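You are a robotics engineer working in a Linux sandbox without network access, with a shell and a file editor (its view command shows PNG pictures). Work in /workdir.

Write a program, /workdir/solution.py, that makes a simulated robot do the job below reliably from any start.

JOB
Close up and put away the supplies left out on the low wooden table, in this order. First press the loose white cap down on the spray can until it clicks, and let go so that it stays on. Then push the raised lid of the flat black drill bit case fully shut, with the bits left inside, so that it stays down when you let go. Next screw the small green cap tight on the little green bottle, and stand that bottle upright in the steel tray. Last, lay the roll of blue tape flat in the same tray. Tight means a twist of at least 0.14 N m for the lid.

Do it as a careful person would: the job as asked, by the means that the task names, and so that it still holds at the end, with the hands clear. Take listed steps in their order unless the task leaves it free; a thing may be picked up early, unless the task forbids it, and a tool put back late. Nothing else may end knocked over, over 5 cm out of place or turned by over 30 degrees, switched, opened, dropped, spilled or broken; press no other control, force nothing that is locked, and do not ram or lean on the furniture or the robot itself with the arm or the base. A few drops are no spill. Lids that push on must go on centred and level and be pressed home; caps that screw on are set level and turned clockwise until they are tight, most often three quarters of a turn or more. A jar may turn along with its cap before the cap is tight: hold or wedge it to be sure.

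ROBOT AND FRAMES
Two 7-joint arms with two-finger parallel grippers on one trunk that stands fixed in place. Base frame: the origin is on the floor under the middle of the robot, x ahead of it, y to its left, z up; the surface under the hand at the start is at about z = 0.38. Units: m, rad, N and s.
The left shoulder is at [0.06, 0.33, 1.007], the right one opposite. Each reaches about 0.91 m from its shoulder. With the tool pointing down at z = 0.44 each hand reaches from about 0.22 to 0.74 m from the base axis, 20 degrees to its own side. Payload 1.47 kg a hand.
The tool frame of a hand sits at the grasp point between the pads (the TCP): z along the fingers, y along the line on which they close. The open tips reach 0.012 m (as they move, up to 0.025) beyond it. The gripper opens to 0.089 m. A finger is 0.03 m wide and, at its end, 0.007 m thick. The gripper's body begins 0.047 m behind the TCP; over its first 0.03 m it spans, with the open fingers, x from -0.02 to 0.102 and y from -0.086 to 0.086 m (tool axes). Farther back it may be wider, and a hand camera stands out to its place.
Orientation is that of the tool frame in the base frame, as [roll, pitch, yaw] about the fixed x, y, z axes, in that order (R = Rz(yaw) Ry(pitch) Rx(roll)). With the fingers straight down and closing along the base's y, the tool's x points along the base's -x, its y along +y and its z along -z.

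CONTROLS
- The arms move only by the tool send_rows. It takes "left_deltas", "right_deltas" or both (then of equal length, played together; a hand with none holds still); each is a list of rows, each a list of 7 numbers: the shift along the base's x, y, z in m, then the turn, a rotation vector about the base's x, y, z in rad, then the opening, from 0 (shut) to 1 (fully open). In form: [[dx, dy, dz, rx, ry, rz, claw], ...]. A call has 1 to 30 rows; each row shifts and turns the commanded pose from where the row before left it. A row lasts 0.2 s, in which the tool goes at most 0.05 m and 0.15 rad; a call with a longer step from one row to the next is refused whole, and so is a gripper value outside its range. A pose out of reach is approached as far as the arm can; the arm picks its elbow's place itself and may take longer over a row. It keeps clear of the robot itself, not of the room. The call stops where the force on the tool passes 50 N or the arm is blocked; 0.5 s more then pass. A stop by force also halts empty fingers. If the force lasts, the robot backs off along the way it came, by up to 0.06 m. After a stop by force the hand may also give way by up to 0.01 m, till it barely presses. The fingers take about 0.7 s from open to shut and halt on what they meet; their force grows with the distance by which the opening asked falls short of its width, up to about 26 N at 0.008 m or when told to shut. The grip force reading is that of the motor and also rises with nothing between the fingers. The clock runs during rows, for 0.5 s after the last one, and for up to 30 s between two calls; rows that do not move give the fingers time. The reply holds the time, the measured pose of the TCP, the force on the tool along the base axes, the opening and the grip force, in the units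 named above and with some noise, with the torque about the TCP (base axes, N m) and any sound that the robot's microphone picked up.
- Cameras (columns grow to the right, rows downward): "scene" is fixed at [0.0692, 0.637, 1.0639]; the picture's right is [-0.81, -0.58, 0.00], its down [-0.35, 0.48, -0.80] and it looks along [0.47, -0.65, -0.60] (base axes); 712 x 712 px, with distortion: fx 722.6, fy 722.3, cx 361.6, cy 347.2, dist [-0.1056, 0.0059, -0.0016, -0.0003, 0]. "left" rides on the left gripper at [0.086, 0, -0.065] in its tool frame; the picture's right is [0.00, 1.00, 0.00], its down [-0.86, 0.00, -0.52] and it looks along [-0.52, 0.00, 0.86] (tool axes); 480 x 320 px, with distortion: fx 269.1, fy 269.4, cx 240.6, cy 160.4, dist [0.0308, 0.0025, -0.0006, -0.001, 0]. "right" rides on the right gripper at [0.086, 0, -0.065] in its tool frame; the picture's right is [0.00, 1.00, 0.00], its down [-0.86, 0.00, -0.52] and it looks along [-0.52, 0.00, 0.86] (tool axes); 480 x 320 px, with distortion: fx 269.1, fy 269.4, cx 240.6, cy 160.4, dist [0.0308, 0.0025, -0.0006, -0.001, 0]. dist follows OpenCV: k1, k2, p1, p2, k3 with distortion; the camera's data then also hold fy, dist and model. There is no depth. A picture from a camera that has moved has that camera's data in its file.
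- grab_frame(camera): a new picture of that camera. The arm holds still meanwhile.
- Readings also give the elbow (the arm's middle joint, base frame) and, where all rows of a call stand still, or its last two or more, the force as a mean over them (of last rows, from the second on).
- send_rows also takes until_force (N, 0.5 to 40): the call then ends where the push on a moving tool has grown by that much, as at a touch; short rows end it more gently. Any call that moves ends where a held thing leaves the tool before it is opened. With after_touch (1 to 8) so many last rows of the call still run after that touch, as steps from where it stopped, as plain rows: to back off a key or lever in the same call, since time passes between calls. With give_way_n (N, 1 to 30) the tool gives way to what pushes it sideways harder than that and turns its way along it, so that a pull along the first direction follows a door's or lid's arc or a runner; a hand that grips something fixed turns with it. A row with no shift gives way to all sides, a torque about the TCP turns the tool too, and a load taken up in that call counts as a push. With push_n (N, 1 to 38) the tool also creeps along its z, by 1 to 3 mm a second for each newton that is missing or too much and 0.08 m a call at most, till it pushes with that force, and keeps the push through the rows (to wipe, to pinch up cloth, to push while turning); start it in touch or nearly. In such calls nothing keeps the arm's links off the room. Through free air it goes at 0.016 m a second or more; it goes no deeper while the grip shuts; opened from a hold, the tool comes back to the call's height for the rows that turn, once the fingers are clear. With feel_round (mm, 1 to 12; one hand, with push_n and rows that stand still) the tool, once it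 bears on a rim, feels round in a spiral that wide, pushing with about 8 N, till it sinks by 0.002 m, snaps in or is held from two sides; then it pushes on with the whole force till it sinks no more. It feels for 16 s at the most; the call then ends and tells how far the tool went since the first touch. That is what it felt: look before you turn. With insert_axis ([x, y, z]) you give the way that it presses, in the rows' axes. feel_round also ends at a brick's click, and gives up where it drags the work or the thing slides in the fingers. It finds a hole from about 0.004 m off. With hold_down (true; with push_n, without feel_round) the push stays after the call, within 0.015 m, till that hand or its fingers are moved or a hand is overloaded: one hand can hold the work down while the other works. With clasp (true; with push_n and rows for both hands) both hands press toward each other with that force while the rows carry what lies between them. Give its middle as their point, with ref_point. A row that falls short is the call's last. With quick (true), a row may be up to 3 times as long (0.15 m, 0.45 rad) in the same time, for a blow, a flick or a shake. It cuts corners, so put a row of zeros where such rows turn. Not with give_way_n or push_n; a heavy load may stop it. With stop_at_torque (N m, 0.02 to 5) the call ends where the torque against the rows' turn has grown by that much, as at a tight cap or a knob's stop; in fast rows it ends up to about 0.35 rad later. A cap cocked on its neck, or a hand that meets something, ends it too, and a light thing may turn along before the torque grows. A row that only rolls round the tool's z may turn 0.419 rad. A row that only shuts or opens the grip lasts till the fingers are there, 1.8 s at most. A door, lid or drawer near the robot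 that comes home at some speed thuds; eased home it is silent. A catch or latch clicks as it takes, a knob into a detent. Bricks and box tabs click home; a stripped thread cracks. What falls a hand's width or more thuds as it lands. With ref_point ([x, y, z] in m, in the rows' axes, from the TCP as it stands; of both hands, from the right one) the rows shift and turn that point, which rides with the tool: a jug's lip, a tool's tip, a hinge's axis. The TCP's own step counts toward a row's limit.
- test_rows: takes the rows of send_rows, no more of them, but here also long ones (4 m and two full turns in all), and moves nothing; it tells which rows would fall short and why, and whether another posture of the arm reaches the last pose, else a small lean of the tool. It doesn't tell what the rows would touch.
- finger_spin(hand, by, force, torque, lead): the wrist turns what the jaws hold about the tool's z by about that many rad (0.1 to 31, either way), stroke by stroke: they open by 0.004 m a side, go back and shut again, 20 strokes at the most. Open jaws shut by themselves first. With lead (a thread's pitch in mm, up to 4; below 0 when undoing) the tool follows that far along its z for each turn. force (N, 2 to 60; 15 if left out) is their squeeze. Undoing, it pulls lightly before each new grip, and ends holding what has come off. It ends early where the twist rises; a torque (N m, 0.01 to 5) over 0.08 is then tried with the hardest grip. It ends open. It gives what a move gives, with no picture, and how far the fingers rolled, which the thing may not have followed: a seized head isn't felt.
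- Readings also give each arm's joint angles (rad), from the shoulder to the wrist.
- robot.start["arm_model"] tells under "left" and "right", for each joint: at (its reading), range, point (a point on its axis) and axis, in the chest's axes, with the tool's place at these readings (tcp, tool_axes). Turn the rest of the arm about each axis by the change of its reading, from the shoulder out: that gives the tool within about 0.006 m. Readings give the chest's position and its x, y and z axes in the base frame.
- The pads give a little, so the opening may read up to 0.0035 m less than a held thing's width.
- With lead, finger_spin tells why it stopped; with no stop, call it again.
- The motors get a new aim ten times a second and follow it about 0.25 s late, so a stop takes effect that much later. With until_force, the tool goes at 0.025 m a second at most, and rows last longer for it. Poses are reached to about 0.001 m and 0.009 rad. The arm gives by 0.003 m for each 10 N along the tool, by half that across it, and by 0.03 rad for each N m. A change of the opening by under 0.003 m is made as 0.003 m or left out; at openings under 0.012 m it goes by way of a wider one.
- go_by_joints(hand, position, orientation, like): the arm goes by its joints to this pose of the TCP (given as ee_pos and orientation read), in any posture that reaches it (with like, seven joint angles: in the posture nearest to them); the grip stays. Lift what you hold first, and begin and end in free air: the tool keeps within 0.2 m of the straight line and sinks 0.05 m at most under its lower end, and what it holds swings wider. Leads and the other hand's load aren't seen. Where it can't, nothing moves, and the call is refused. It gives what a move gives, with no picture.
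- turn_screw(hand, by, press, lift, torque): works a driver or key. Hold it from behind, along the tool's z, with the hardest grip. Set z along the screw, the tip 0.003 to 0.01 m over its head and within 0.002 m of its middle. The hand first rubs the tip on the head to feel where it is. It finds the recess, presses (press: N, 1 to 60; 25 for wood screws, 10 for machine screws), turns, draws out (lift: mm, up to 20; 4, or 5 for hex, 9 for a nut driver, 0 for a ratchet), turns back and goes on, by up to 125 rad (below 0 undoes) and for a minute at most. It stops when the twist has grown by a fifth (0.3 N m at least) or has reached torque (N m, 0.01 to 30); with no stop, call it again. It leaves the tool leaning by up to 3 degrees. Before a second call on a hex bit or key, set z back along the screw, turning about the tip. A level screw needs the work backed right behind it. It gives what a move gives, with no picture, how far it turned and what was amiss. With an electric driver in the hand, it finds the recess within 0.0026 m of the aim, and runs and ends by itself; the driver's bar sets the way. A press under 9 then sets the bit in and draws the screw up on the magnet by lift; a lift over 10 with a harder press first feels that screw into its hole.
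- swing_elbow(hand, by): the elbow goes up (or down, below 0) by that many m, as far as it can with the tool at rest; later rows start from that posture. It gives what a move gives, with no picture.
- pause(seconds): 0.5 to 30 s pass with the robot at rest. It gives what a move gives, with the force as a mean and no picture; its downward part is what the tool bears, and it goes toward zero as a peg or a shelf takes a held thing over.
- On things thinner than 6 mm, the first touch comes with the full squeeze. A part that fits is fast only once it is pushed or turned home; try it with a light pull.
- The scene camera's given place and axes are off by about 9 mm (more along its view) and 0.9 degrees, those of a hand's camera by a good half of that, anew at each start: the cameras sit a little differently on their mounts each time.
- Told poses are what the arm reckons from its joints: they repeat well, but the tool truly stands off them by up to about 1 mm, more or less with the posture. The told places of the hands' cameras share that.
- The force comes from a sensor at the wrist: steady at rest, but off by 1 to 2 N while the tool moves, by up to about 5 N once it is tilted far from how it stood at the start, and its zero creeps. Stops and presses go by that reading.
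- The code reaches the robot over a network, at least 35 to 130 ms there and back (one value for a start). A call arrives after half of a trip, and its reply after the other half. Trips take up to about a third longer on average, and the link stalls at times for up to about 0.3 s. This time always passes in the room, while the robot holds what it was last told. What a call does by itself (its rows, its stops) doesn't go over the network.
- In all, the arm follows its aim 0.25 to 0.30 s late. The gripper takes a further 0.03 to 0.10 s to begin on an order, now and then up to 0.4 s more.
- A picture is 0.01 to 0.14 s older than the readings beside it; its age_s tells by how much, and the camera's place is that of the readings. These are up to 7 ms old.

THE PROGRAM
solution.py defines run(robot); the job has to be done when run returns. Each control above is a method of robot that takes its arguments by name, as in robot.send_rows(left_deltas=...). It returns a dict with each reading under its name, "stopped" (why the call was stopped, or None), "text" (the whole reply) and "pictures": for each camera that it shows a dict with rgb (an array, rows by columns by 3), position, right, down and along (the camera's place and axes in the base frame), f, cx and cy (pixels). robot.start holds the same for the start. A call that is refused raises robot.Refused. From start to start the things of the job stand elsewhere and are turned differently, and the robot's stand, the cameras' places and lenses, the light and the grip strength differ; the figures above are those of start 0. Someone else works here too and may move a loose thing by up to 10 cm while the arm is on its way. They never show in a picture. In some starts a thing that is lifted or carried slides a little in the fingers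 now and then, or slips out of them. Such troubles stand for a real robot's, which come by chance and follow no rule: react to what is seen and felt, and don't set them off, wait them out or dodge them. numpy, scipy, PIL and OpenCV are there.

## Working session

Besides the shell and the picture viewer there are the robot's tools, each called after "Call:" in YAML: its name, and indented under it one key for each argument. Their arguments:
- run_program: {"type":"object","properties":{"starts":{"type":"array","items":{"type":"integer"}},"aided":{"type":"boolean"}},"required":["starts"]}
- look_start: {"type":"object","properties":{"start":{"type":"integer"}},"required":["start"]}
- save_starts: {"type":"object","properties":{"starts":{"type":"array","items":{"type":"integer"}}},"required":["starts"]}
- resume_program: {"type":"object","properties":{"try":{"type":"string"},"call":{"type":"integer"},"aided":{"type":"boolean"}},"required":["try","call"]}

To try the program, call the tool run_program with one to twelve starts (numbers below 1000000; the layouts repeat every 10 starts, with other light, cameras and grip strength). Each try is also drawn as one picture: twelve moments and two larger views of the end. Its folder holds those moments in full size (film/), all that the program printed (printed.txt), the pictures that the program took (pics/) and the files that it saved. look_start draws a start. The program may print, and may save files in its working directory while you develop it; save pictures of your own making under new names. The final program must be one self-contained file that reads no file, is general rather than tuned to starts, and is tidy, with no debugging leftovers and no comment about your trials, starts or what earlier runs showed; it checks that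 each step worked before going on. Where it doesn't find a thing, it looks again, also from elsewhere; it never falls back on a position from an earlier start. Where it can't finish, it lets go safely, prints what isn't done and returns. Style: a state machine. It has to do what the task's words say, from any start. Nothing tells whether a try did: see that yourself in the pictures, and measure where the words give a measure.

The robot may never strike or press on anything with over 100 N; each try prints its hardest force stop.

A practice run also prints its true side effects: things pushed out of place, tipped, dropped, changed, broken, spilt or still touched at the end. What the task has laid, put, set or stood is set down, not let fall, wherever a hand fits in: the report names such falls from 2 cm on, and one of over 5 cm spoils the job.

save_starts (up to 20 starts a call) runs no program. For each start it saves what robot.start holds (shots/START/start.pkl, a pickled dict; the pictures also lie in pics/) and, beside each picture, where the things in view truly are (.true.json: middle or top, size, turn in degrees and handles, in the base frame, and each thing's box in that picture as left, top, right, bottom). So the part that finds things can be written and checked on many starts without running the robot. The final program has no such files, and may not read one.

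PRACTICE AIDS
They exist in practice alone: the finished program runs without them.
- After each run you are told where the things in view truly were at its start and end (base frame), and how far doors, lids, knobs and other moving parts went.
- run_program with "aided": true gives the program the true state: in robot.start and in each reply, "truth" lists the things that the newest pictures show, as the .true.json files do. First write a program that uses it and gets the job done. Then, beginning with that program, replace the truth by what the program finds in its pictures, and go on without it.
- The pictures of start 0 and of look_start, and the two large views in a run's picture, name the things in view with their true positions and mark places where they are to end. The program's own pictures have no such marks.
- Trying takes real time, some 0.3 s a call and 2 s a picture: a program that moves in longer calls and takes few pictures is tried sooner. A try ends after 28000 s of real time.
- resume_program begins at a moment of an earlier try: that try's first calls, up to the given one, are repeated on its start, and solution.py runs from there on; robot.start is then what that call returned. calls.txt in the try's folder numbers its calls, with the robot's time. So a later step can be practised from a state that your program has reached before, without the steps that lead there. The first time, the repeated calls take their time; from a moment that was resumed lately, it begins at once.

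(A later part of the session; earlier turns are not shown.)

```bash
cd /workdir; n=$(grep -n "def bolts" solution.py | cut -d: -f1); echo $n; sed -n "${n},1230p" solution.py | head -c 29800
```

```text
665
    def bolts(self, views):
        """Stretches of the tray's long wall (both ends, in its frame) where small parts break up the edges."""
        tray, along = self.things[TRAY], np.arange(-0.048, 0.0481, 0.002)
        local = np.array([[grid(along, [side * y], [0.012]) for y in (0.042, 0.024)] for side in (-1, 1)])
        rough, seen = 0.0, 1e-6
        for view in views:
            pixels = view.project(tray.at + local @ turned(tray.yaw).T)
            grey, clear = sample(view.tints, pixels)[..., 0], sample(view.clear, pixels).min(-1, keepdims=True)
            rough, seen = rough + clear * np.tanh(np.abs(np.gradient(grey, axis=-1)) / 0.1), seen + clear
        excess = cv2.blur(-np.diff(rough / seen, axis=1)[:, 0], (7, 1))
        side = np.clip(excess, 0, None).sum(1).argmax()
        found = np.pad(excess[side] > max(0.5 * excess.max(), 0.1), 1)
        return local[side, 0, np.flatnonzero(np.diff(found)).reshape(-1, 2) - [0, 1]]

    def inspect_load(self, arm, view, resting):
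        """Measures how the load lies in the hand."""
        held = held_as_seen(view, arm.pose[:3], resting)
        if held:
            arm.load.foot = (held.at - arm.pose[:3]) @ arm.axes
            swing = np.cross(view.load.axis, held.axis) @ heading(held.yaw + QUARTER)
            if abs(swing) > 0.035:
                arm.load.level += np.arcsin(swing)
            view.load = held


# ---------------------------------------------------------------- room and reach

def hand_spheres(width):
    """The hand as spheres [x, y, z, radius] in its tool frame."""
    tip, pad = tip_length(width), width / 2
    half = [(x, pad + 0.0035, tip - z, 0.004) for x in (-0.011, 0, 0.011) for z in (0.004, 0.013, 0.022)]
    half += [(x, pad + 0.007, tip - z, 0.008) for x in (-0.007, 0.007) for z in (0.034, 0.047)]
    knuckle = 0.043 + 0.35 * width
    half += [(0, (pad + knuckle) / 2, tip - 0.056, 0.014), (0, knuckle, tip - 0.064, 0.015),
             (0, 0.036, -0.068, 0.023), (0, 0.022, -0.098, 0.036), (-0.039, 0.005, -0.093, 0.019)]
    middle = [(0, 0, -0.069, 0.023), (-0.039, 0, -0.108, 0.021), (0.095, 0, -0.078, 0.028),
              (0.06, 0, -0.105, 0.014)] + [(0, 0, -z, 0.048) for z in (0.14, 0.18, 0.22, 0.26)]
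    half = np.array(half)
    return np.concatenate([half, half * [1, -1, 1, 1], middle])


def wrist_centre(side, poses):
    along = tool_axes(poses)[..., 2]
    on_axis = poses[..., :3] - 0.247 * along
    inward = SHOULDER[side] - on_axis
    return on_axis + 0.076 * unit(inward - along * np.sum(inward * along, -1, keepdims=True))


def spheres_at(side, poses, width, load=None):
    """Middles and radii of the spheres that make up hand, load and wrist in these poses."""
    hand = np.concatenate([hand_spheres(width), load.spheres()]) if load else hand_spheres(width)
    wrist = wrist_centre(side, poses)
    bulge = wrist + 0.05 * heading(bearing(side, wrist) + OUTWARD[side] * np.pi / 2)
    points = poses[..., None, :3] + hand[:, :3] @ np.swapaxes(tool_axes(poses), -1, -2)
    return np.concatenate([points, np.stack([wrist, bulge], -2)], -2), np.append(hand[:, 3], [0.055, 0.05])


def bearing(side, points):
    """The heading from a shoulder to these points."""
    way = np.asarray(points)[..., :3] - SHOULDER[side]
    return np.arctan2(way[..., 1], way[..., 0])


def raised(side, x, y, tilt=0.0):
    """Poses high over the table, with the hand's camera turned toward the robot's middle."""
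    point = np.stack(np.broadcast_arrays(x, y, 0.76 if tilt else 0.78), -1)
    return pose_of(point, bearing(side, point) + OUTWARD[side] * 0.55, tilt)


def reach_cost(side, poses):
    """Grows as the arm nears its full stretch; infinite beyond it or beyond the wrist's turn."""
    spare = 0.642 - np.linalg.norm(wrist_centre(side, poses) - SHOULDER[side], axis=-1)
    twist = OUTWARD[side] * (poses[..., 3] - bearing(side, poses))
    cost = 0.012 / (np.clip(spare, 0, 0.07) + 0.006) + 0.8 * np.clip(-twist, 0, None)
    return np.where((spare > 0) & (twist > -0.65) & (twist < 6.0), cost, np.inf)


@dataclass
class Block:
    """An upright box with rounded corners; with a wall thickness, only its sides."""
    middle: np.ndarray
    half: tuple
    yaw: float = 0.0
    corner: float = 0.0
    wall: float = 0.0

    def distance(self, points):
        q = np.abs((points - self.middle) @ turned(self.yaw)) - self.half
        x, y, z = q[..., 0] + self.corner, q[..., 1] + self.corner, q[..., 2]
        side = np.hypot(np.maximum(x, 0), np.maximum(y, 0)) + np.minimum(np.maximum(x, y), 0) - self.corner
        if self.wall:
            side = np.abs(side + self.wall / 2) - self.wall / 2
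        return np.hypot(np.maximum(side, 0), np.maximum(z, 0)) + np.minimum(np.maximum(side, z), 0)


def post(at, radius, height):
    return Block(at + UP * height / 2, (radius, radius, height / 2), corner=radius)


def blocks_of(thing):
    name, at = thing.name, thing.at
    if name == TRAY:
        x, y, z = TRAY_RIM
        return [Block(at + UP * z / 2, (x, y, z / 2), thing.yaw, 0.02, x - TRAY_FLOOR[0])]
    if name == CASE:
        x, y, z = CASE_SIZE
        swing = -np.cos(thing.lid) * heading(thing.yaw) + np.sin(thing.lid) * UP
        hinge = at + x * heading(thing.yaw) + z * UP
        lid = [Block(hinge + swing * part, (0.007, y, 0.007), thing.yaw) for part in (0.015, 0.035, 0.055)]
        return [Block(at + UP * 0.013, (x, y, 0.013), thing.yaw)] + (lid if thing.lid > 0.2 else [])
    if thing.fallen:
        radius, half = RADIUS[name], HEIGHT[name] / 2
        return [Block(at + half * thing.axis, (max(radius, half), radius, radius), thing.yaw)]
    if name == BOTTLE:
        return [post(at, RADIUS[name], 0.095), post(at, RADIUS[GREEN_CAP], 0.134 if thing.closed else HEIGHT[name])]
    return [post(at, RADIUS[name], CAP_SEAT[CAN] + HEIGHT[WHITE_CAP] if thing.closed else HEIGHT[name])]


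@dataclass
class Load:
    """A thing in a hand: the middle of its foot in the tool frame, and the tilt that keeps it upright.

    It is taken and set down `fallen` quarter turns from upright: toward the camera, or away from it below 0.
    """
    name: str
    width: float
    foot: np.ndarray
    level: float
    closed: bool = False
    fallen: int = 0

    @property
    def release(self):
        """The opening that lets it go. The bottle, which a touch would tip, gets all the room."""
        return FULL if self.name == BOTTLE else 2 * RADIUS[self.name] + 0.007

    def held(self, arm):
        """The thing as that arm now holds it."""
        axis = arm.axes @ tool_axes(pose_of(UP, 0.0, self.level))[2]
        squeeze = self.width / (2 * RADIUS[WHITE_CAP]) if self.name == WHITE_CAP else 1.0
        at = arm.pose[:3] + arm.axes @ self.foot
        return Thing(self.name, at, arm.pose[3], axis, closed=self.closed, squeeze=squeeze)

    def spheres(self):
        rim = (RADIUS[self.name] - 0.003) * heading(np.arange(12) * np.pi / 6)
        levels = np.linspace(0.003, min(HEIGHT[self.name], 0.09) - 0.003, 3)
        points = np.concatenate([rim + UP * level for level in levels] + [[UP * levels[0]]])
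        points = self.foot + points @ tool_axes(pose_of(UP, 0.0, self.level))
        return np.column_stack([points, np.full(len(points), 0.003)])

    def pose_at(self, point, yaw):
        """The hand's pose in which the thing rests with its foot at this point."""
        pose = pose_of(point, yaw, self.level + self.fallen * QUARTER)
        return moved(pose, -tool_axes(pose) @ self.foot)


def grasp_of(name, tilt, closed=False, fallen=0):
    """How a thing comes to lie in a hand that takes it from above with this tilt."""
    (height, depth), width, floor, corner = (FALLEN_GRASP if fallen else GRASP)[name], 2 * RADIUS[name], 0.0, 0.015
    if name == BOTTLE and not fallen:
        # On the closed bottle the fingertips go well past the cap's lower rim, where they could catch.
        width, floor, corner = (2 * RADIUS[GREEN_CAP], BOTTLE_SHOULDER, 0.008) if closed else (2 * NECK, COLLAR, 0.008)
    level = tilt - fallen * QUARTER
    height = max(height, floor + 0.003 + (tip_length(width) - depth) * np.cos(level) + corner * abs(np.sin(level)))
    return Load(name, width, depth * UP - height * tool_axes(pose_of(UP, 0.0, level))[2], level, closed, fallen)


class Room:
    """What is known to stand where, what has been felt to be shut, and how far a hand would keep from things."""

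    def __init__(self):
        self.things = {}
        self.felt_shut = collections.defaultdict(bool)
        self.wall = None
        self.bolts = []
        self.footprints = []
        self.parking = {}

    @property
    def left_end(self):
        """How far to the left along the wall things have stood."""
        return np.max(self.footprints @ heading(self.wall[0] + QUARTER))

    def blocks(self, skip=()):
        """The robot's stand, the wall, the motorcycle off the table's left front corner, and what is on the table."""
        found = [Block(np.array([0.0, 0.0, 0.71]), (0.15, 0.46, 0.03))]
        if self.wall:
            yaw, offset = self.wall
            found.append(Block(heading(yaw) * (offset + 0.5), (0.5, 3.0, 3.0), yaw))
        if self.footprints:
            found.append(Block(turned(yaw) @ [offset - 0.85, self.left_end + 0.61, 0.0], (0.3, 0.5, 0.82), yaw, 0.1))
        for name, thing in self.things.items():
            if name not in skip:
                found += blocks_of(thing)
        if TRAY in self.things:
            tray = self.things[TRAY]
            for a, b in self.bolts:
                middle = tray.at + turned(tray.yaw) @ (a + b) / 2
                found.append(Block(middle, (apart(a, b) / 2 + 0.007, 0.01, 0.008), tray.yaw, 0.006))
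        return found

    def gaps(self, side, poses, width, skip=(), load=None, more=()):
        """For each pose, the gap that hand, wrist and load leave to each block."""
        points, radii = spheres_at(side, poses, width, load)
        skip = (*skip, load.name) if load else skip
        return np.stack([(block.distance(points) - radii).min(-1) for block in [*self.blocks(skip), *more]], -1)

    def parked(self, *skip):
        """The room that parked hands take up."""
        return [post(pose[:3] - 0.025 * heading(pose[3]) - 0.17 * UP, 0.095, 0.5)
                for side, pose in self.parking.items() if side not in skip]

    def cost(self, side, paths, width, skip=(), load=None):
        """How cramped each path (an array of poses) is; infinite where it cannot be taken."""
        cost = reach_cost(side, paths).max(-1)
        able = np.isfinite(cost)
        gaps = self.gaps(side, paths[able], width, skip, load, self.parked(side, *skip)).min(-2)
        cramp = 0.02 / (np.clip(gaps, 0, 0.06) + 0.002) - 0.02 / 0.062
        cost[able] += np.where(gaps > 0.0005, cramp, np.inf).sum(-1)
        return cost

    def spots(self, spacing):
        """Places that are surely on the table: things have stood farther out, both along the wall and across."""
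        axes = turned(self.wall[0])
        corners = np.array(self.footprints) @ axes
        low, high = corners.min(0), corners.max(0)
        return grid(np.arange(low[0], high[0], spacing), np.arange(low[1], high[1], spacing), [TABLE]) @ axes.T

    def free_radius(self, places, skip=()):
        """How far the nearest thing is from each place on the table."""
        blocks = [Block(b.middle, b.half, b.yaw, b.corner) for b in self.blocks(skip)]
        return np.min([block.distance(places + UP * 0.01) for block in blocks], 0)

    def over_tray(self, places, margin=0.0):
        tray = self.things[TRAY]
        return (np.abs((places - tray.at) @ turned(tray.yaw))[..., :2] < np.subtract(TRAY_FLOOR[:2], margin)).all(-1)

    def in_tray(self, name):
        return bool(self.over_tray(self.things[name].at, RADIUS[name] - 0.006))


def sampled(path, spacing=0.02):
    """Poses all along the straight legs of a path."""
    poses = [path[0]]
    for a, b in zip(path, path[1:]):
        steps = int(max(np.linalg.norm((b - a)[:3]), 0.12 * np.abs(b - a)[3:].max()) / spacing) + 1
        poses += list(np.linspace(a, b, steps + 1)[1:])
    return np.array(poses)


# ---------------------------------------------------------------- arms

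LINK_RADIUS = 0.052


class Link:
    """The robot, with its latest readings."""

    def __init__(self, robot):
        self.robot = robot
        self.reply = robot.start

    def call(self, control, **arguments):
        try:
            self.reply = getattr(self.robot, control)(**arguments)
        except self.robot.Refused as refusal:
            raise Setback(f'{control} was refused: {refusal}') from refusal
        return self.reply

    @property
    def snapped(self):
        """Whether the last call was heard to snap something home."""
        return any(word in self.reply['text'] for word in ('snap', 'click'))

    def fits(self, rows):
        """Whether the arms could follow these rows (by side) from where they are."""
        length = max(map(len, rows.values()))
        deltas = {f'{side}_deltas': own + [[0.0] * 6 + own[-1][6:]] * (length - len(own)) for side, own in rows.items()}
        try:
            text = self.robot.test_rows(**deltas)['text']
        except self.robot.Refused:
            return False
        return 'fall short' not in text


def link_gap(own, others):
    return np.linalg.norm(own[..., None, :] - others, axis=-1).min((-1, -2)) - 2 * LINK_RADIUS


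class Chain:
    """An arm's joints. Like the robot, it follows a path with the least motion of the joints."""

    def __init__(self, side, model, chest):
        self.side = side
        self.rest, self.limits = np.array(model['at']), np.array(model['range']).T
        self.points, self.axes = np.add(model['point'], chest), unit(np.array(model['axis']))
        self.tcp, self.tool = np.add(model['tcp'], chest), np.array(model['tool_axes']).T

    def forward(self, joints):
        """The TCP, the tool's axes, and a point on each joint's axis with its direction."""
        turn, shift, points, axes = np.eye(3), np.zeros(3), [], []
        turns = Rotation.from_rotvec((joints - self.rest)[:, None] * self.axes).as_matrix()
        for point, axis, own in zip(self.points, self.axes, turns):
            points.append(turn @ point + shift)
            axes.append(turn @ axis)
            shift, turn = shift + turn @ (point - own @ point), turn @ own
        return turn @ self.tcp + shift, turn @ self.tool, np.array(points), np.array(axes)

    def links(self, joints):
        """Middles of the spheres that make up the arm; its elbow and its wrist bulge outward."""
        tcp, tool, points, axes = self.forward(joints)
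        line = np.linspace(points[4] - axes[4] * ((points[4] - points[3]) @ axes[4]), points[4], 5)
        bulges = np.concatenate([np.outer([0.07, 0.06, 0.06, 0.04], axes[3]), np.outer([0.035, 0.06], axes[5])])
        outer = np.concatenate([points[3:4], line]) + OUTWARD[self.side] * bulges
        return np.concatenate([points[2:4], line, outer, tcp - np.outer([0.247, 0.17], tool[:, 2])])

    def swung(self, joints, pose, third):
        """The joints at the same pose with the elbow swung round till the third joint reads so."""
        joints = joints.copy()
        for value in np.repeat(np.linspace(joints[2], third, 5), 4):
            joints[2] = value
            joints += np.clip(self.step(joints, pose, np.arange(7) != 2), -0.3, 0.3)
        return joints

    def straight(self, pose):
        """The joints at a raised pose with the elbow up and the wrist unwound."""
        out, ahead = OUTWARD[self.side], bearing(self.side, pose)
        rough = np.array([-out * ahead - 0.3, 0.3, 0.5, 2.4, -0.1, 0.7, out * (pose[3] - ahead) - 3.0])
        return self.swung(rough, pose, 0.5)

    def slanted(self, pose, third):
        """The right arm's joints at a pose that points well forward, with the wrist turned over."""
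        return self.swung(np.array([bearing(self.side, pose) + 0.3, 0.8, third, 2.2, -2.3, 0.5, 0.0]), pose, third)

    def margins(self, joints):
        return np.minimum(joints - self.limits[0], self.limits[1] - joints)

    def step(self, joints, pose, free=np.ones(7)):
        """The least change of the free joints that brings the tool toward a pose."""
        tcp, tool, points, axes = self.forward(joints)
        error = np.append(pose[:3] - tcp, 0.3 * Rotation.from_matrix(tool_axes(pose) @ tool.T).as_rotvec())
        jacobian = free[:, None] * np.hstack([np.cross(axes, tcp - points), 0.3 * axes])
        return jacobian @ np.linalg.solve(jacobian.T @ jacobian + 1e-4 * np.eye(6), error)

    def follow(self, joints, poses, margin):
        """The joints at each pose of a path; None if one of them comes too near its end."""
        needed, trail = np.minimum(margin, self.margins(joints) - 0.02), [joints]
        for pose in poses:
            trail.append(trail[-1] + self.step(trail[-1], pose))
            if (self.margins(trail[-1]) < needed).any() or np.abs(trail[-1] - trail[-2]).max() > 0.6:
                return None
        return np.array(trail)


class Arm:
    """One arm. Rows count from the pose last commanded, so that pose is kept as `aim`.

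    `barred` lists the joints at which something unseen has held the arm up.
    """

    def __init__(self, link, side):
        self.link, self.side = link, side
        self.width = FULL
        self.load = None
        self.barred = []
        self.aim, self.aim_axes = np.zeros(5), None
        self.chain = Chain(side, link.reply['arm_model'][side], link.reply['chest position'])
        self.aim_at_reading()
        self.start = self.pose
        self.home = raised(side, 0.42, OUTWARD[side] * 0.16, -0.2)

    def read(self, name):
        return np.array(self.link.reply[f'{self.side}_{name}'], float)

    @property
    def axes(self):
        return Rotation.from_euler('xyz', self.read('orientation')).as_matrix()

    @property
    def joints(self):
        return self.read('joint angles')

    @property
    def pose(self):
        axes = self.axes
        yaw = self.aim[3] + wrap(np.arctan2(-axes[0, 1], axes[1, 1]) - self.aim[3])
        return pose_of(self.read('ee_pos'), yaw, np.arctan2(axes[:, 2] @ heading(yaw), -axes[2, 2]))

    @property
    def span(self):
        """The opening that the fingers have, or are about to have."""
        return self.load.width if self.load else self.width

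    @property
    def foot(self):
        """Where the middle of the load's foot is."""
        return self.load.held(self).at

    def aim_at_reading(self):
        self.aim, self.aim_axes = self.pose, self.axes

    def gap_to(self, other, poses):
        """How far this hand would be from the other hand in each of these poses."""
        points, radii = spheres_at(self.side, poses, self.span, self.load)
        others, other_radii = (part[:-2] for part in spheres_at(other.side, other.pose, other.read('opening')))
        return (np.linalg.norm(points[..., None, :] - others, axis=-1) - radii[:, None] - other_radii).min((-1, -2))

    def trail(self, joints, path, room, margin=0.08, gap=0.015):
        """The joints and links along a path, if the joints have room and the links keep clear of everything."""
        trail = self.chain.follow(joints, sampled(path, 0.01), margin)
        if trail is None:
            return None, None
        for offs in (np.abs(trail - barred)[:, :6].max(1) for barred in self.barred):
            if offs.min() < min(0.25, offs[0] - 0.02):
                return None, None
        links = np.array([self.chain.links(joints) for joints in trail[::3]])
        gaps = np.array([block.distance(links[:, :-2]).min(-1) - LINK_RADIUS for block in room.blocks()])
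        return (trail, links) if (gaps.min(1) > np.minimum(gap, gaps[:, 0] - 0.003)).all() else (None, None)

    def gap_by_joints(self, joints, room):
        """How near arm and hand come to anything while the joints go straight between these and those at home."""
        trail, hand = np.linspace(self.chain.straight(self.home), joints, 12), hand_spheres(FULL)
        points = np.array([np.concatenate([tcp + hand[:, :3] @ tool.T, self.chain.links(step)])
                           for step, (tcp, tool, _, _) in zip(trail, map(self.chain.forward, trail))])
        radii = np.pad(hand[:, 3], (0, points.shape[1] - len(hand)), constant_values=LINK_RADIUS)
        return min((block.distance(points) - radii).min() for block in room.blocks() + room.parked(self.side))

    def take_up(self, pose, joints):
        """Takes up a pose in free air, in the posture that these joints give."""
        if np.abs(joints - self.joints).max() > 0.2:
            self.link.call('go_by_joints', hand=self.side, position=pose[:3].tolist(), like=joints.tolist(),
                           orientation=Rotation.from_matrix(tool_axes(pose)).as_euler('xyz').tolist())
            self.aim = pose
            self.aim_at_reading()
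            if self.link.reply['stopped']:
                raise Setback(f'the {self.side} arm did not get through: {self.link.reply["stopped"]}')
        self.go(pose)

    def straighten(self):
        self.take_up(self.home, self.chain.straight(self.home))

    def swing(self, third):
        pose = self.aim
        for value in np.linspace(self.joints[2], third, 3)[1:]:
            self.take_up(pose, self.chain.swung(self.joints, pose, value))

    def steps(self, path, step, turn):
        """A path cut into one pose for each row."""
        poses = [self.aim]
        for goal in path:
            change = goal - poses[-1]
            count = int(max(np.linalg.norm(change[:3]) / step, np.hypot(*change[3:]) / turn)) + 1
            poses += list(np.linspace(poses[-1], goal, count + 1)[1:])
        return np.array(poses[1:])

    def rows(self, poses):
        shifts = np.diff(poses[:, :3], axis=0, prepend=[self.aim[:3]])
        axes = np.concatenate([[self.aim_axes], tool_axes(poses)])
        spins = Rotation.from_matrix(axes[1:] @ np.swapaxes(axes[:-1], 1, 2)).as_rotvec()
        return np.column_stack([shifts, spins, np.full(len(poses), self.width / FULL)]).tolist()

    def long_rows(self, path):
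        return self.rows(self.steps(path, 0.3, 1.2))

    def send(self, poses, **options):
        """Plays one row for each pose. Returns whether one of the options' stops ended them early."""
        for first in range(0, len(poses), 24):
            part, start = poses[first:first + 24], self.aim
            reply = self.link.call('send_rows', **{f'{self.side}_deltas': self.rows(part)}, **options)
            fell_short = 'out of reach' in reply['text']
            if reply['stopped'] and "row's line" in reply['stopped']:
                line = sampled([self.aim, *part], 0.0002)
                self.aim = line[np.argmin(np.linalg.norm(line[:, :3] - self.read('ee_pos'), axis=1))]
                self.aim_axes = tool_axes(self.aim)
            elif reply['stopped'] or fell_short:
                self.aim_at_reading()
            else:
                self.aim, self.aim_axes = part[-1], tool_axes(part[-1])
            if self.load and self.read('opening') < 0.6 * self.load.width:
                name, self.load = self.load.name, None
                raise Setback(f'the {name} slipped from the fingers')
            held_up = reply['stopped'] and (not options or 'blocked' in reply['stopped'])
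            if held_up:
                self.back_out(np.array([start, *part]))
            if held_up or fell_short:
                raise Setback(f'the {self.side} arm did not get through: {reply["stopped"] or "out of reach"}')
            if reply['stopped']:
                return True
        return False

    def back_out(self, way):
        """Goes back along the way on which the arm has been held up."""
        self.barred.append(self.joints)
        reached = np.linalg.norm((way - self.pose) * [1, 1, 1, 0.25, 0.25], axis=1).argmin()
        poses = self.steps(way[:max(reached, 1)][::-1], 0.04, 0.115)[:8]
        self.link.call('send_rows', **{f'{self.side}_deltas': self.rows(poses)})
        self.aim_at_reading()

    def go(self, *path):
        """Moves along the legs of a path, coming to rest at each corner."""
        for goal in path:
            if np.abs(goal - self.aim).max() > 0.0002:
                self.send(self.steps([goal], 0.025 if self.load else 0.04, 0.115))

    def settle(self, goal):
        """Goes to a pose in free air and makes up for what the arm is off by."""
        self.go(goal)
        if np.linalg.norm((goal - self.pose)[:3]) > 0.0015:
            self.aim = self.aim + 0.7 * (self.pose - self.aim) * [1, 1, 1, 0, 0]
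            self.go(goal)

    def feel(self, *path, force=3.5):
        """Moves slowly along a path. Returns whether something was touched on the way."""
        return self.send(self.steps(path, 0.005, 0.1), until_force=force)

    def nudge(self, up=0.0, yaw=0.0, rows=1, **options):
        """Changes the commanded pose, whatever holds the tool back from it."""
        return self.send(np.linspace(self.aim, moved(self.aim, up=up, yaw=yaw), rows + 1)[1:], **options)

    def grip(self, width):
        self.load, self.width = None, float(min(width, FULL))
        self.nudge()
        return float(self.read('opening'))


# ---------------------------------------------------------------- the job

TRAVEL = 0.64
TILTS = (0.0, 0.15, 0.3, 0.45, 0.6)
LEAN = 0.65
STROKE = 0.4
TIGHT = 0.22
ELBOW_UP, ELBOW_OUT, HOLDER_ELBOWS = 0.2, 1.0, (-0.15, 0.1, -0.4, 0.35)
# Where each hand looks over the table from: x, y, the turn of its wrist, and its tilt.
OUTLOOKS = {'left': ((0.55, 0.12, 0.15, -0.05), (0.45, 0.08, 1.9, -0.3), (0.55, 0.12, 3.6, -0.1)),
            'right': ((0.33, -0.36, 0.35, -0.2), (0.39, -0.08, 1.9, -0.3), (0.49, -0.12, 3.6, -0.1))}


def yaws_of(side):
    return OUTWARD[side] * np.arange(-1.5, 5.4, 0.15)


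def descent(poses, *heights):
    """Paths that come down on the poses from these heights above them."""
    return np.stack([moved(poses, up=height) for height in heights], -2)


def hold_path(spot, yaw, tilt):
    """How a slanted hand comes down behind the bottle and in round its body."""
    grip = drawn_back(pose_of(spot + 0.068 * UP, yaw, tilt), 0.012)
    back = -heading(grip[..., 3])
    return np.stack([moved(grip, 0.03 * back, 0.22, 0.0, -0.2), moved(grip, 0.03 * back, 0.14, 0.0, -0.25),
                     moved(grip, 0.03 * back, 0.08, 0.0, -0.15), moved(grip, 0.025 * back, 0.01), grip], -2)


def screw_path(spot, yaw):
    """How the other hand, facing the one that holds, comes down on the neck and makes a stroke."""
    seated = grasp_of(GREEN_CAP, 0.0).pose_at(spot + CAP_SEAT[BOTTLE] * UP, yaw + np.pi)
    return np.stack([moved(seated, up=0.05, yaw=STROKE), moved(seated, yaw=STROKE), seated,
                     moved(seated, yaw=-STROKE)], -2)


def aside_of(hold):
    """Where the screwing hand swings its elbow out of the way of the arm that holds, and back."""
    return pose_of(np.array([0.52, hold[-1, 1] + 0.2, TRAVEL + 0.01]), hold[-1, 3] + np.pi, 0.0)
```

```bash
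cd /workdir; ls runs/059_start420; ls runs/059_start420/film; grep -n "finger_spin\|stop_at_torque" runs/059_start420/calls.txt | cut -c1-300 | tail -12
```

```text
calls.txt
film
film.png
pics
printed.txt
solution.py
00_0s.png
01_18s.png
02_42s.png
03_84s.png
04_111s.png
05_142s.png
06_169s.png
07_210s.png
08_250s.png
09_292s.png
10_364s.png
11_417s.png
```

```bash
cd /workdir; sed -n "1230,1650p" solution.py | head -c 29800
```

```text
def shortlist(options, count):
    """The best few options (cost, arm, path) that differ from each other."""
    chosen = []
    for cost, arm, path in sorted((o for o in options if np.isfinite(o[0])), key=lambda o: o[0]):
        gaps = [np.abs((path - like) * [10, 10, 10, 1, 3]).max() for _, other, like in chosen if other is arm]
        if min(gaps, default=np.inf) >= 0.4:
            chosen.append((cost, arm, path))
            if len(chosen) == count:
                break
    return chosen


class State(enum.Enum):
    SURVEY = enum.auto()
    SET_UPRIGHT = enum.auto()
    FETCH_WHITE_CAP = enum.auto()
    FIT_WHITE_CAP = enum.auto()
    PRESS_WHITE_CAP = enum.auto()
    SHUT_CASE = enum.auto()
    STAGE_BOTTLE = enum.auto()
    FETCH_GREEN_CAP = enum.auto()
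    HOLD_BOTTLE = enum.auto()
    SEAT_GREEN_CAP = enum.auto()
    TIGHTEN = enum.auto()
    STOW_BOTTLE = enum.auto()
    STOW_TAPE = enum.auto()
    CHECK = enum.auto()
    RECOVER = enum.auto()
    GIVE_UP = enum.auto()
    END = enum.auto()


class Job:
    """The state machine: each state is a method of the same name that returns the next state.

    `hold` is the path on which the right hand came to hold the bottle, while it does;
    `awkward` lists the places at which that hold has failed.
    """

    def __init__(self, robot):
        self.link = Link(robot)
        self.left, self.right = Arm(self.link, 'left'), Arm(self.link, 'right')
        self.arms = (self.left, self.right)
        self.room = Room()
        self.room.parking = {arm.side: arm.home for arm in self.arms}
        self.things, self.felt_shut = self.room.things, self.room.felt_shut
        self.sight = Sight(robot, self.room)
        self.hold = None
        self.awkward = []
        self.screwed = 0.0
        self.setbacks = 0

    def run(self):
        state = State.SURVEY
        while state is not State.END:
            print(state.name.lower().replace('_', ' '))
            try:
                state = getattr(self, state.name.lower())()
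            except TROUBLES as setback:
                print(f'  setback: {setback}')
                self.setbacks += 1
                state = State.RECOVER if self.setbacks <= 7 else State.GIVE_UP

    def open_steps(self):
        """The steps that are not done, in their order, each with the state that begins it."""
        def stowed(name):
            return name in self.things and TRAY in self.things and self.room.in_tray(name)

        def closed(name):
            return name in self.things and self.things[name].closed

        def fast(name):
            return closed(name) and self.felt_shut[name]

        steps = [(not thing.fallen, State.SET_UPRIGHT, f'the {name} has fallen over')
                 for name, thing in self.things.items()]
        steps += [(closed(CAN), State.FETCH_WHITE_CAP, 'the white cap is not on the can'),
                  (fast(CAN), State.PRESS_WHITE_CAP, 'the white cap is not pressed home'),
                  (fast(CASE), State.SHUT_CASE, 'the drill bit case is not shut'),
                  (fast(BOTTLE), State.STAGE_BOTTLE, 'the green cap is not tight on the bottle'),
                  (stowed(BOTTLE), State.STOW_BOTTLE, 'the bottle does not stand in the tray'),
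                  (stowed(TAPE), State.STOW_TAPE, 'the tape does not lie in the tray')]
        return [(state, words) for done, state, words in steps if not done]

    def next_step(self):
        return next((state for state, _ in self.open_steps()), State.CHECK)

    # -------------------------------------------------- getting there

    def other(self, arm):
        return self.right if arm is self.left else self.left

    def routes(self, arm, goal):
        """Clear ways to a pose, two at each height, the shortest first. Loads go low, empty hands high."""
        start = arm.aim
        near = apart(start, goal) < 0.04 and abs(start[3] - goal[3]) < 0.4
        if arm.load or near:
            lowest = min(start[2], goal[2])
        else:
            lowest = TRAVEL if self.hold is None else min(start[2], TRAVEL)
        vias = [None, *grid(np.arange(0.34, 0.6, 0.06), np.arange(-0.36, 0.37, 0.06))]
        ways = []
        for height, via in itertools.product(np.arange(lowest, max(lowest, 0.72) + 0.01, 0.03), vias):
            way = [moved(pose, up=max(0.0, height - pose[2])) for pose in (start, goal)]
            if via is not None:
                share = apart(start, via) / (apart(start, via) + apart(via, goal) + 1e-9)
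                way.insert(1, np.concatenate([via, (way[0] + share * (way[1] - way[0]))[2:]]))
            length = sum(apart(a, b) for a, b in zip(way, way[1:]))
            ways.append((length + 3 * height + 0.03 * len(way), height, way + [goal]))
        found = collections.Counter()
        for _, height, way in sorted(ways, key=lambda item: item[0]):
            poses = sampled([start] + way)
            if found[height] < 4 and np.isfinite(reach_cost(arm.side, poses[len(poses) // 10:])).all():
                gaps = self.room.gaps(arm.side, poses, arm.span, load=arm.load)
                gaps = np.column_stack([gaps, arm.gap_to(self.other(arm), poses)])
                needed = np.minimum(0.025, np.minimum(gaps[0], gaps[-1]) - 0.002)
                if (gaps.min(0) > needed).all() and gaps[-1, -1] > 0:
                    found[height] += 1
                    if found[height] in (1, 4):
                        yield way

    def round_trip(self, arm, path, gap=0.015):
        """An arm's links along a path, if it can follow that and get back to its parking place unwound; else None."""
        back = [moved(path[-1], up=max(0.0, TRAVEL - path[-1][2])), self.room.parking[arm.side]]
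        if self.hold is not None:
            back = []
        trail, links = arm.trail(arm.joints, [arm.aim, *path, *back], self.room, gap=gap)
        return None if trail is None or back and abs(trail[-1, 4]) > 0.6 else links

    def can_follow(self, arm, path):
        """Whether an arm can make the round trip along a path, clear of the other arm."""
        links, other = self.round_trip(arm, path), self.other(arm)
        if links is None:
            return False
        gaps = link_gap(links, other.chain.links(other.joints))
        return gaps.min() > min(0.02, gaps[0] - 0.005) and self.link.fits({arm.side: arm.long_rows(path)})

    def travel(self, arm, path):
        """Goes to the first pose of a path if the arm can also follow the rest. Returns whether it did."""
        for way in self.routes(arm, path[0]):
            if self.can_follow(arm, [*way, *path[1:]]):
                arm.go(*way)
                return True
        return False

    def find_berths(self):
        """Chooses each arm's home and parking place, little farther out than it or a thing has been."""
        yaw, offset = self.room.wall
        for arm in self.arms:
            out = OUTWARD[arm.side]
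            farthest = max(out * place[1] for place in (arm.start, *self.room.footprints))
            poses = raised(arm.side, 0.42, out * np.arange(min(farthest, 0.33), -0.2, -0.01), -0.2)
            arm.home = poses[np.argmax(offset - poses[:, :3] @ heading(yaw) > 0.16)]
            poses = raised(arm.side, 0.39, arm.home[1] + out * np.arange(0.1, -0.1, -0.01))
            self.room.parking[arm.side] = poses[np.argmax(self.room.gaps(arm.side, poses, FULL)[:, 1:].min(-1) > 0.06)]

    def park(self, arm):
        goal = self.room.parking[arm.side]
        if np.abs(arm.pose - goal).max() > 0.05 and not self.travel(arm, [goal]):
            arm.go(moved(arm.aim, up=max(0.0, 0.7 - arm.pose[2]), tilt=-arm.aim[4]))
            if not self.travel(arm, [goal]):
                if arm.gap_by_joints(arm.joints, self.room) < 0.005:
                    raise Setback(f'the {arm.side} hand finds no way back')
                arm.straighten()
                arm.go(goal)

    def make_way(self, arm):
        other = self.other(arm)
        if not other.load and not (self.hold is not None and other is self.right):
            self.park(other)

    def travel_to_best(self, options, count=10):
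        """Goes to the start of the best option that can be followed. Returns its arm and path, or None."""
        for _, arm, path in shortlist(options, count):
            self.make_way(arm)
            if self.travel(arm, path):
                return arm, path
        return None

    def unwind(self, *arms):
        """Parks both hands, and gives these arms their plain posture."""
        for arm in sorted(self.arms, key=lambda arm: -arm.pose[2]):
            self.park(arm)
        for arm in arms:
            arm.go(arm.home)
            arm.straighten()

    def reach(self, plan, what):
        """Goes to the start of the best of a plan's options, if need be by way of the arms' plain posture."""
        chosen = self.travel_to_best(plan())
        if not chosen and self.hold is None:
            self.unwind(*self.arms)
            chosen = self.travel_to_best(plan(), 30)
        if not chosen:
            raise NoWay(f'no clear way to the {what}')
        return chosen

    def options(self, arm, paths, width, skip=(), extra=0.0, load=None):
        """The paths as options (cost, arm, path), the best first."""
        cost = self.room.cost(arm.side, paths, width, skip, load) + extra
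        cost += 0.12 * np.abs(paths[:, 0, 3] - arm.pose[3]) + np.abs(paths[:, -1, 4])
        return [(cost[i], arm, paths[i]) for i in np.argsort(cost)]

    def approach(self, name, plan):
        """Brings a hand over a thing and looks at it there, starting anew if it is not where it was."""
        for _ in range(4):
            was = self.things[name]
            arm, path = self.reach(plan, name)
            if not self.sight.find(name, [self.sight.look(arm)]):
                self.search(name, arm)
                continue
            now = self.things[name]
            if now.fallen != was.fallen:
                raise Setback(f'the {name} does not lie as it seemed to')
            if apart(was.at, now.at) < 0.008 and abs(wrap(was.yaw - now.yaw)) < 0.1:
                return arm, moved(path, now.at - was.at)
        raise Setback(f'the {name} does not stay put')

    def overlook(self, arm, point, twist, tilt):
        """The view, if it is to be had, from high over a place with the wrist turned by so much."""
        offsets = np.arange(-0.16, 0.17, 0.04)
        spots = grid(point[0] + offsets, point[1] + offsets, [0.74])
        poses = pose_of(spots, bearing(arm.side, spots) + OUTWARD[arm.side] * twist, tilt)[:, None]
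        there = self.travel_to_best(self.options(arm, poses, FULL, extra=15 * apart(spots, point)))
        return [self.sight.look(arm)] if there else []

    def look_round(self):
        """Looks at the whole table with both hands, each from four places, and finds everything on it."""
        if not self.room.wall:
            self.sight.find_wall([self.sight.look(arm) for arm in self.arms])
            self.find_berths()
        views, aside = [], 0.2 * (self.setbacks % 3)
        for arm in self.arms:
            arm.go(pose_of(arm.home[:3], arm.aim[3] + bearing(arm.side, arm.home) - bearing(arm.side, arm.aim), 0.0))
            arm.straighten()
            views.append(self.sight.look(arm))
        for arm in self.arms:
            for x, y, twist, tilt in OUTLOOKS[arm.side]:
                views += self.overlook(arm, (x, y + aside / 8), twist + aside, tilt)
            if self.travel(arm, [arm.home]):
                arm.straighten()
            self.park(arm)
        self.sight.survey(views)
        self.find_berths()

    def search(self, name, arm):
        """Looks for a thing from higher up, from one side after another."""
        start, views = arm.aim, []
        for ahead, turn in ((0.0, 0.0), (0.09, 0.0), (0.03, 1.2), (0.03, -1.2), (-0.08, 0.0)):
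            if self.travel(arm, [moved(start, ahead * heading(start[3]), up=0.72 - start[2], yaw=turn)]):
                views.append(self.sight.look(arm))
                if self.sight.find(name, views, anywhere=True):
                    return
        raise Setback(f'the {name} is not to be seen')

    def close_in(self, arm, name, poses):
        """Feels its way through poses toward a thing. Returns whether the way was free and the thing stayed put.

        A fallen thing is taken at such a slant that too little of it shows from the last pose.
        """
        start = self.things[name]
        for count, pose in enumerate(poses, 1):
            if arm.feel(moved(pose, self.things[name].at - start.at)):
                return False
            if not (start.fallen and count == len(poses) or self.sight.confirm(name, self.sight.look(arm))):
                return False
        return True

    # -------------------------------------------------- taking and setting down

    def placings(self, arm, load, points, hover, yaws=None):
        """Paths, at every yaw or at these, on which a load is set on one of these points."""
        yaws = yaws_of(arm.side) if yaws is None else yaws
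        poses = load.pose_at(np.atleast_2d(points)[:, None], yaws).reshape(-1, 5)
        return descent(poses, hover, hover / 2, 0.015, 0.0)

    def delivery_cost(self, arm, grasp, deliveries):
        """What the first delivery costs that an arm can make straight from a grasp; more if it has to unwind first."""
        for rank, (cost, _, path) in enumerate(deliveries):
            lifted = moved(grasp[-1], up=path[0, 2] - grasp[-1, 2])
            if self.round_trip(arm, [*grasp, lifted, *path], 0.02) is not None:
                return cost + 0.3 * rank
        return deliveries[0][0] + 4

    def grasp_options(self, arm, load, onward):
        """Options for taking a thing as this load with this arm, counting what its delivery would then cost."""
        name, thing = load.name, self.things[load.name]
        deliveries = shortlist(onward(arm, load), 6)
        if not deliveries:
            return []
        along = thing.yaw + np.pi * (np.arange(-4, 4, 2) + (load.fallen < 0)) if thing.fallen == 1 else None
        paths = self.placings(arm, load, thing.at, 0.07, along)
        extra = 0.06 * np.abs(paths[:, 0, 3] - deliveries[0][2][0, 3]) + 4 * load.level * (HEIGHT[name] < 0.03)
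        extra += self.room.cost(arm.side, paths[:, -1:], load.width, [name]) / 2
        grasps = self.options(arm, paths, min(load.width + 0.024, FULL), [name], extra)
        least, _, grasp = grasps[0]
        if not np.isfinite(least):
            return []
        delivery = self.delivery_cost(arm, grasp, deliveries)
        return [(cost + delivery, arm, path) for cost, _, path in grasps]

    def take(self, name, onward, arms=None, tilts=TILTS):
        """Picks a thing up. `onward` gives the options for delivering a given load with a given arm."""
        def plan():
            thing = self.things[name]
            loads = [grasp_of(name, tilt, thing.closed, thing.fallen) for tilt in tilts]
            loads += [grasp_of(name, tilt, thing.closed, -1) for tilt in tilts if thing.fallen == 1 and tilt < 0.5]
            ways = itertools.product(arms or self.arms, loads)
            return [option for arm, load in ways for option in self.grasp_options(arm, load, onward)]

        for _ in range(3):
            self.left.width = self.right.width = FULL
            arm, path = self.approach(name, plan)
            thing = self.things[name]
            fallen = round(np.cos(path[-1, 3] - thing.yaw)) if thing.fallen == 1 else thing.fallen
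            load = grasp_of(name, path[-1, 4], thing.closed, fallen)
            arm.width = min(load.width + 0.024, FULL)
            if self.close_in(arm, name, path[1::2]):
                arm.settle(load.pose_at(self.things[name].at, path[-1, 3]))
                width = arm.grip(0.0)
                gripped = -0.2 * load.width - 0.002 < width - load.width < 0.008
                if gripped and self.lift(arm, replace(load, width=width)):
                    return arm
                arm.grip(load.width + 0.024)
            arm.go(moved(arm.aim, up=path[0, 2] - arm.aim[2]))
        raise Setback(f'the {name} cannot be gripped')

    def lift(self, arm, load):
        """Lifts what the fingers have shut on. Returns whether it came along; else it is back on the table."""
        thing, grasp = self.things.pop(load.name), arm.aim
        arm.load = replace(load, foot=(thing.at - arm.pose[:3]) @ arm.axes * [1, 0, 1])
        self.sight.look(arm, resting=True)
        arm.go(moved(grasp, up=0.025))
        self.sight.look(arm)
        if arm.foot[2] - thing.at[2] > 0.017:
            return True
        arm.feel(grasp, force=3.0)
        self.things[load.name] = thing
        return False

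    def lower(self, arm, point, yaw, clearance, base=None):
        """Lowers the load on a point, which may lie on another thing. Returns whether something bore it."""
        arm.settle(arm.load.pose_at(point + clearance * UP, yaw))
        view = self.sight.look(arm)
        if base:
            was = self.things[base].at
            if not self.sight.confirm(base, view):
                return False
            point = point + self.things[base].at - was
        arm.settle(arm.load.pose_at(point + clearance * UP, yaw))
        touched = arm.feel(arm.load.pose_at(point - 0.012 * UP, yaw), force=3.0)
        if abs(arm.foot[2] - point[2]) > 0.003:
            self.sight.look(arm)
        return touched

    def set_down(self, arm, path, base=None):
        """Sets the load down at the end of a path, lets go and draws back. Returns whether it came down there."""
        load, yaw, floor = arm.load, path[-1, 3], TABLE + (TRAY_FLOOR[2] if base else 0.0)
        point = path[-1, :3] + tool_axes(path[-1]) @ load.foot
        point[2] = floor + foot_height(load.name, load.fallen)
        touched = self.lower(arm, point, yaw, 0.03, base)
        tips = spheres_at(arm.side, arm.pose, load.width)[0][:, 2].min() - 0.004
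        if not touched or min(arm.foot[2] - point[2], tips - floor) > (0.005 if base else 0.012):
            arm.go(moved(arm.aim, up=max(0.0, path[0, 2] - arm.aim[2])))
            return False
        thing = Thing(load.name, np.append(arm.foot[:2], floor), closed=load.closed)
        self.things[load.name] = posed(thing, load.fallen, yaw * (load.fallen % 2))
        arm.grip(load.release)
        arm.go(moved(arm.aim, up=0.07))
        arm.grip(FULL)
        view = self.sight.look(arm)
        if base:
            self.sight.find(base, [view])
        if not self.sight.find(load.name, [view], expected=True):
            raise Setback(f'the {load.name} is not where it was put')
        return True

    def table_options(self, arm, load, spots):
        paths = self.placings(arm, load, spots + foot_height(load.name, load.fallen) * UP, 0.03)
        return self.options(arm, paths, load.release, load=load)

    def set_on_table(self, arm, onward):
        name = arm.load.name
        for _ in range(3):
            _, path = self.reach(lambda: onward(arm, arm.load), f'place for the {name}')
            if self.set_down(arm, path):
                return
        raise Setback(f'the {name} cannot be set down')

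    def fetch(self, name, onward):
        """Picks a thing up for delivery. If no one grip serves, it is first moved to where either arm gets at it."""
        try:
            return self.take(name, onward)
        except NoWay:
            relay = partial(self.table_options, spots=self.easy_spots(name, self.arms))
            self.set_on_table(self.take(name, relay), relay)
            return self.take(name, onward)

    def shift(self, name, spots):
        """Moves a thing to one of these places on the table."""
        onward = partial(self.table_options, spots=spots)
        self.set_on_table(self.fetch(name, onward), onward)

    def free_spots(self, name, near, count=4):
        spots = self.room.spots(0.02)
        roomy = np.minimum(self.room.free_radius(spots, [name]) - RADIUS[name], 0.04)
        return spots[np.argsort(apart(spots, near) - 8 * roomy)[:count]]

    def easy_spots(self, name, arms):
        """Free places at which each of these arms can take a thing from straight above."""
        spots = self.free_spots(name, np.mean([arm.home for arm in arms], 0), 60)
        load = grasp_of(name, 0.0, self.things[name].closed)
        cost = [max(self.table_options(arm, load, spot)[0][0] for arm in arms) for spot in spots]
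        return spots[np.argsort(cost)[:6]]

    # -------------------------------------------------- states

    def survey(self):
        self.look_round()
```

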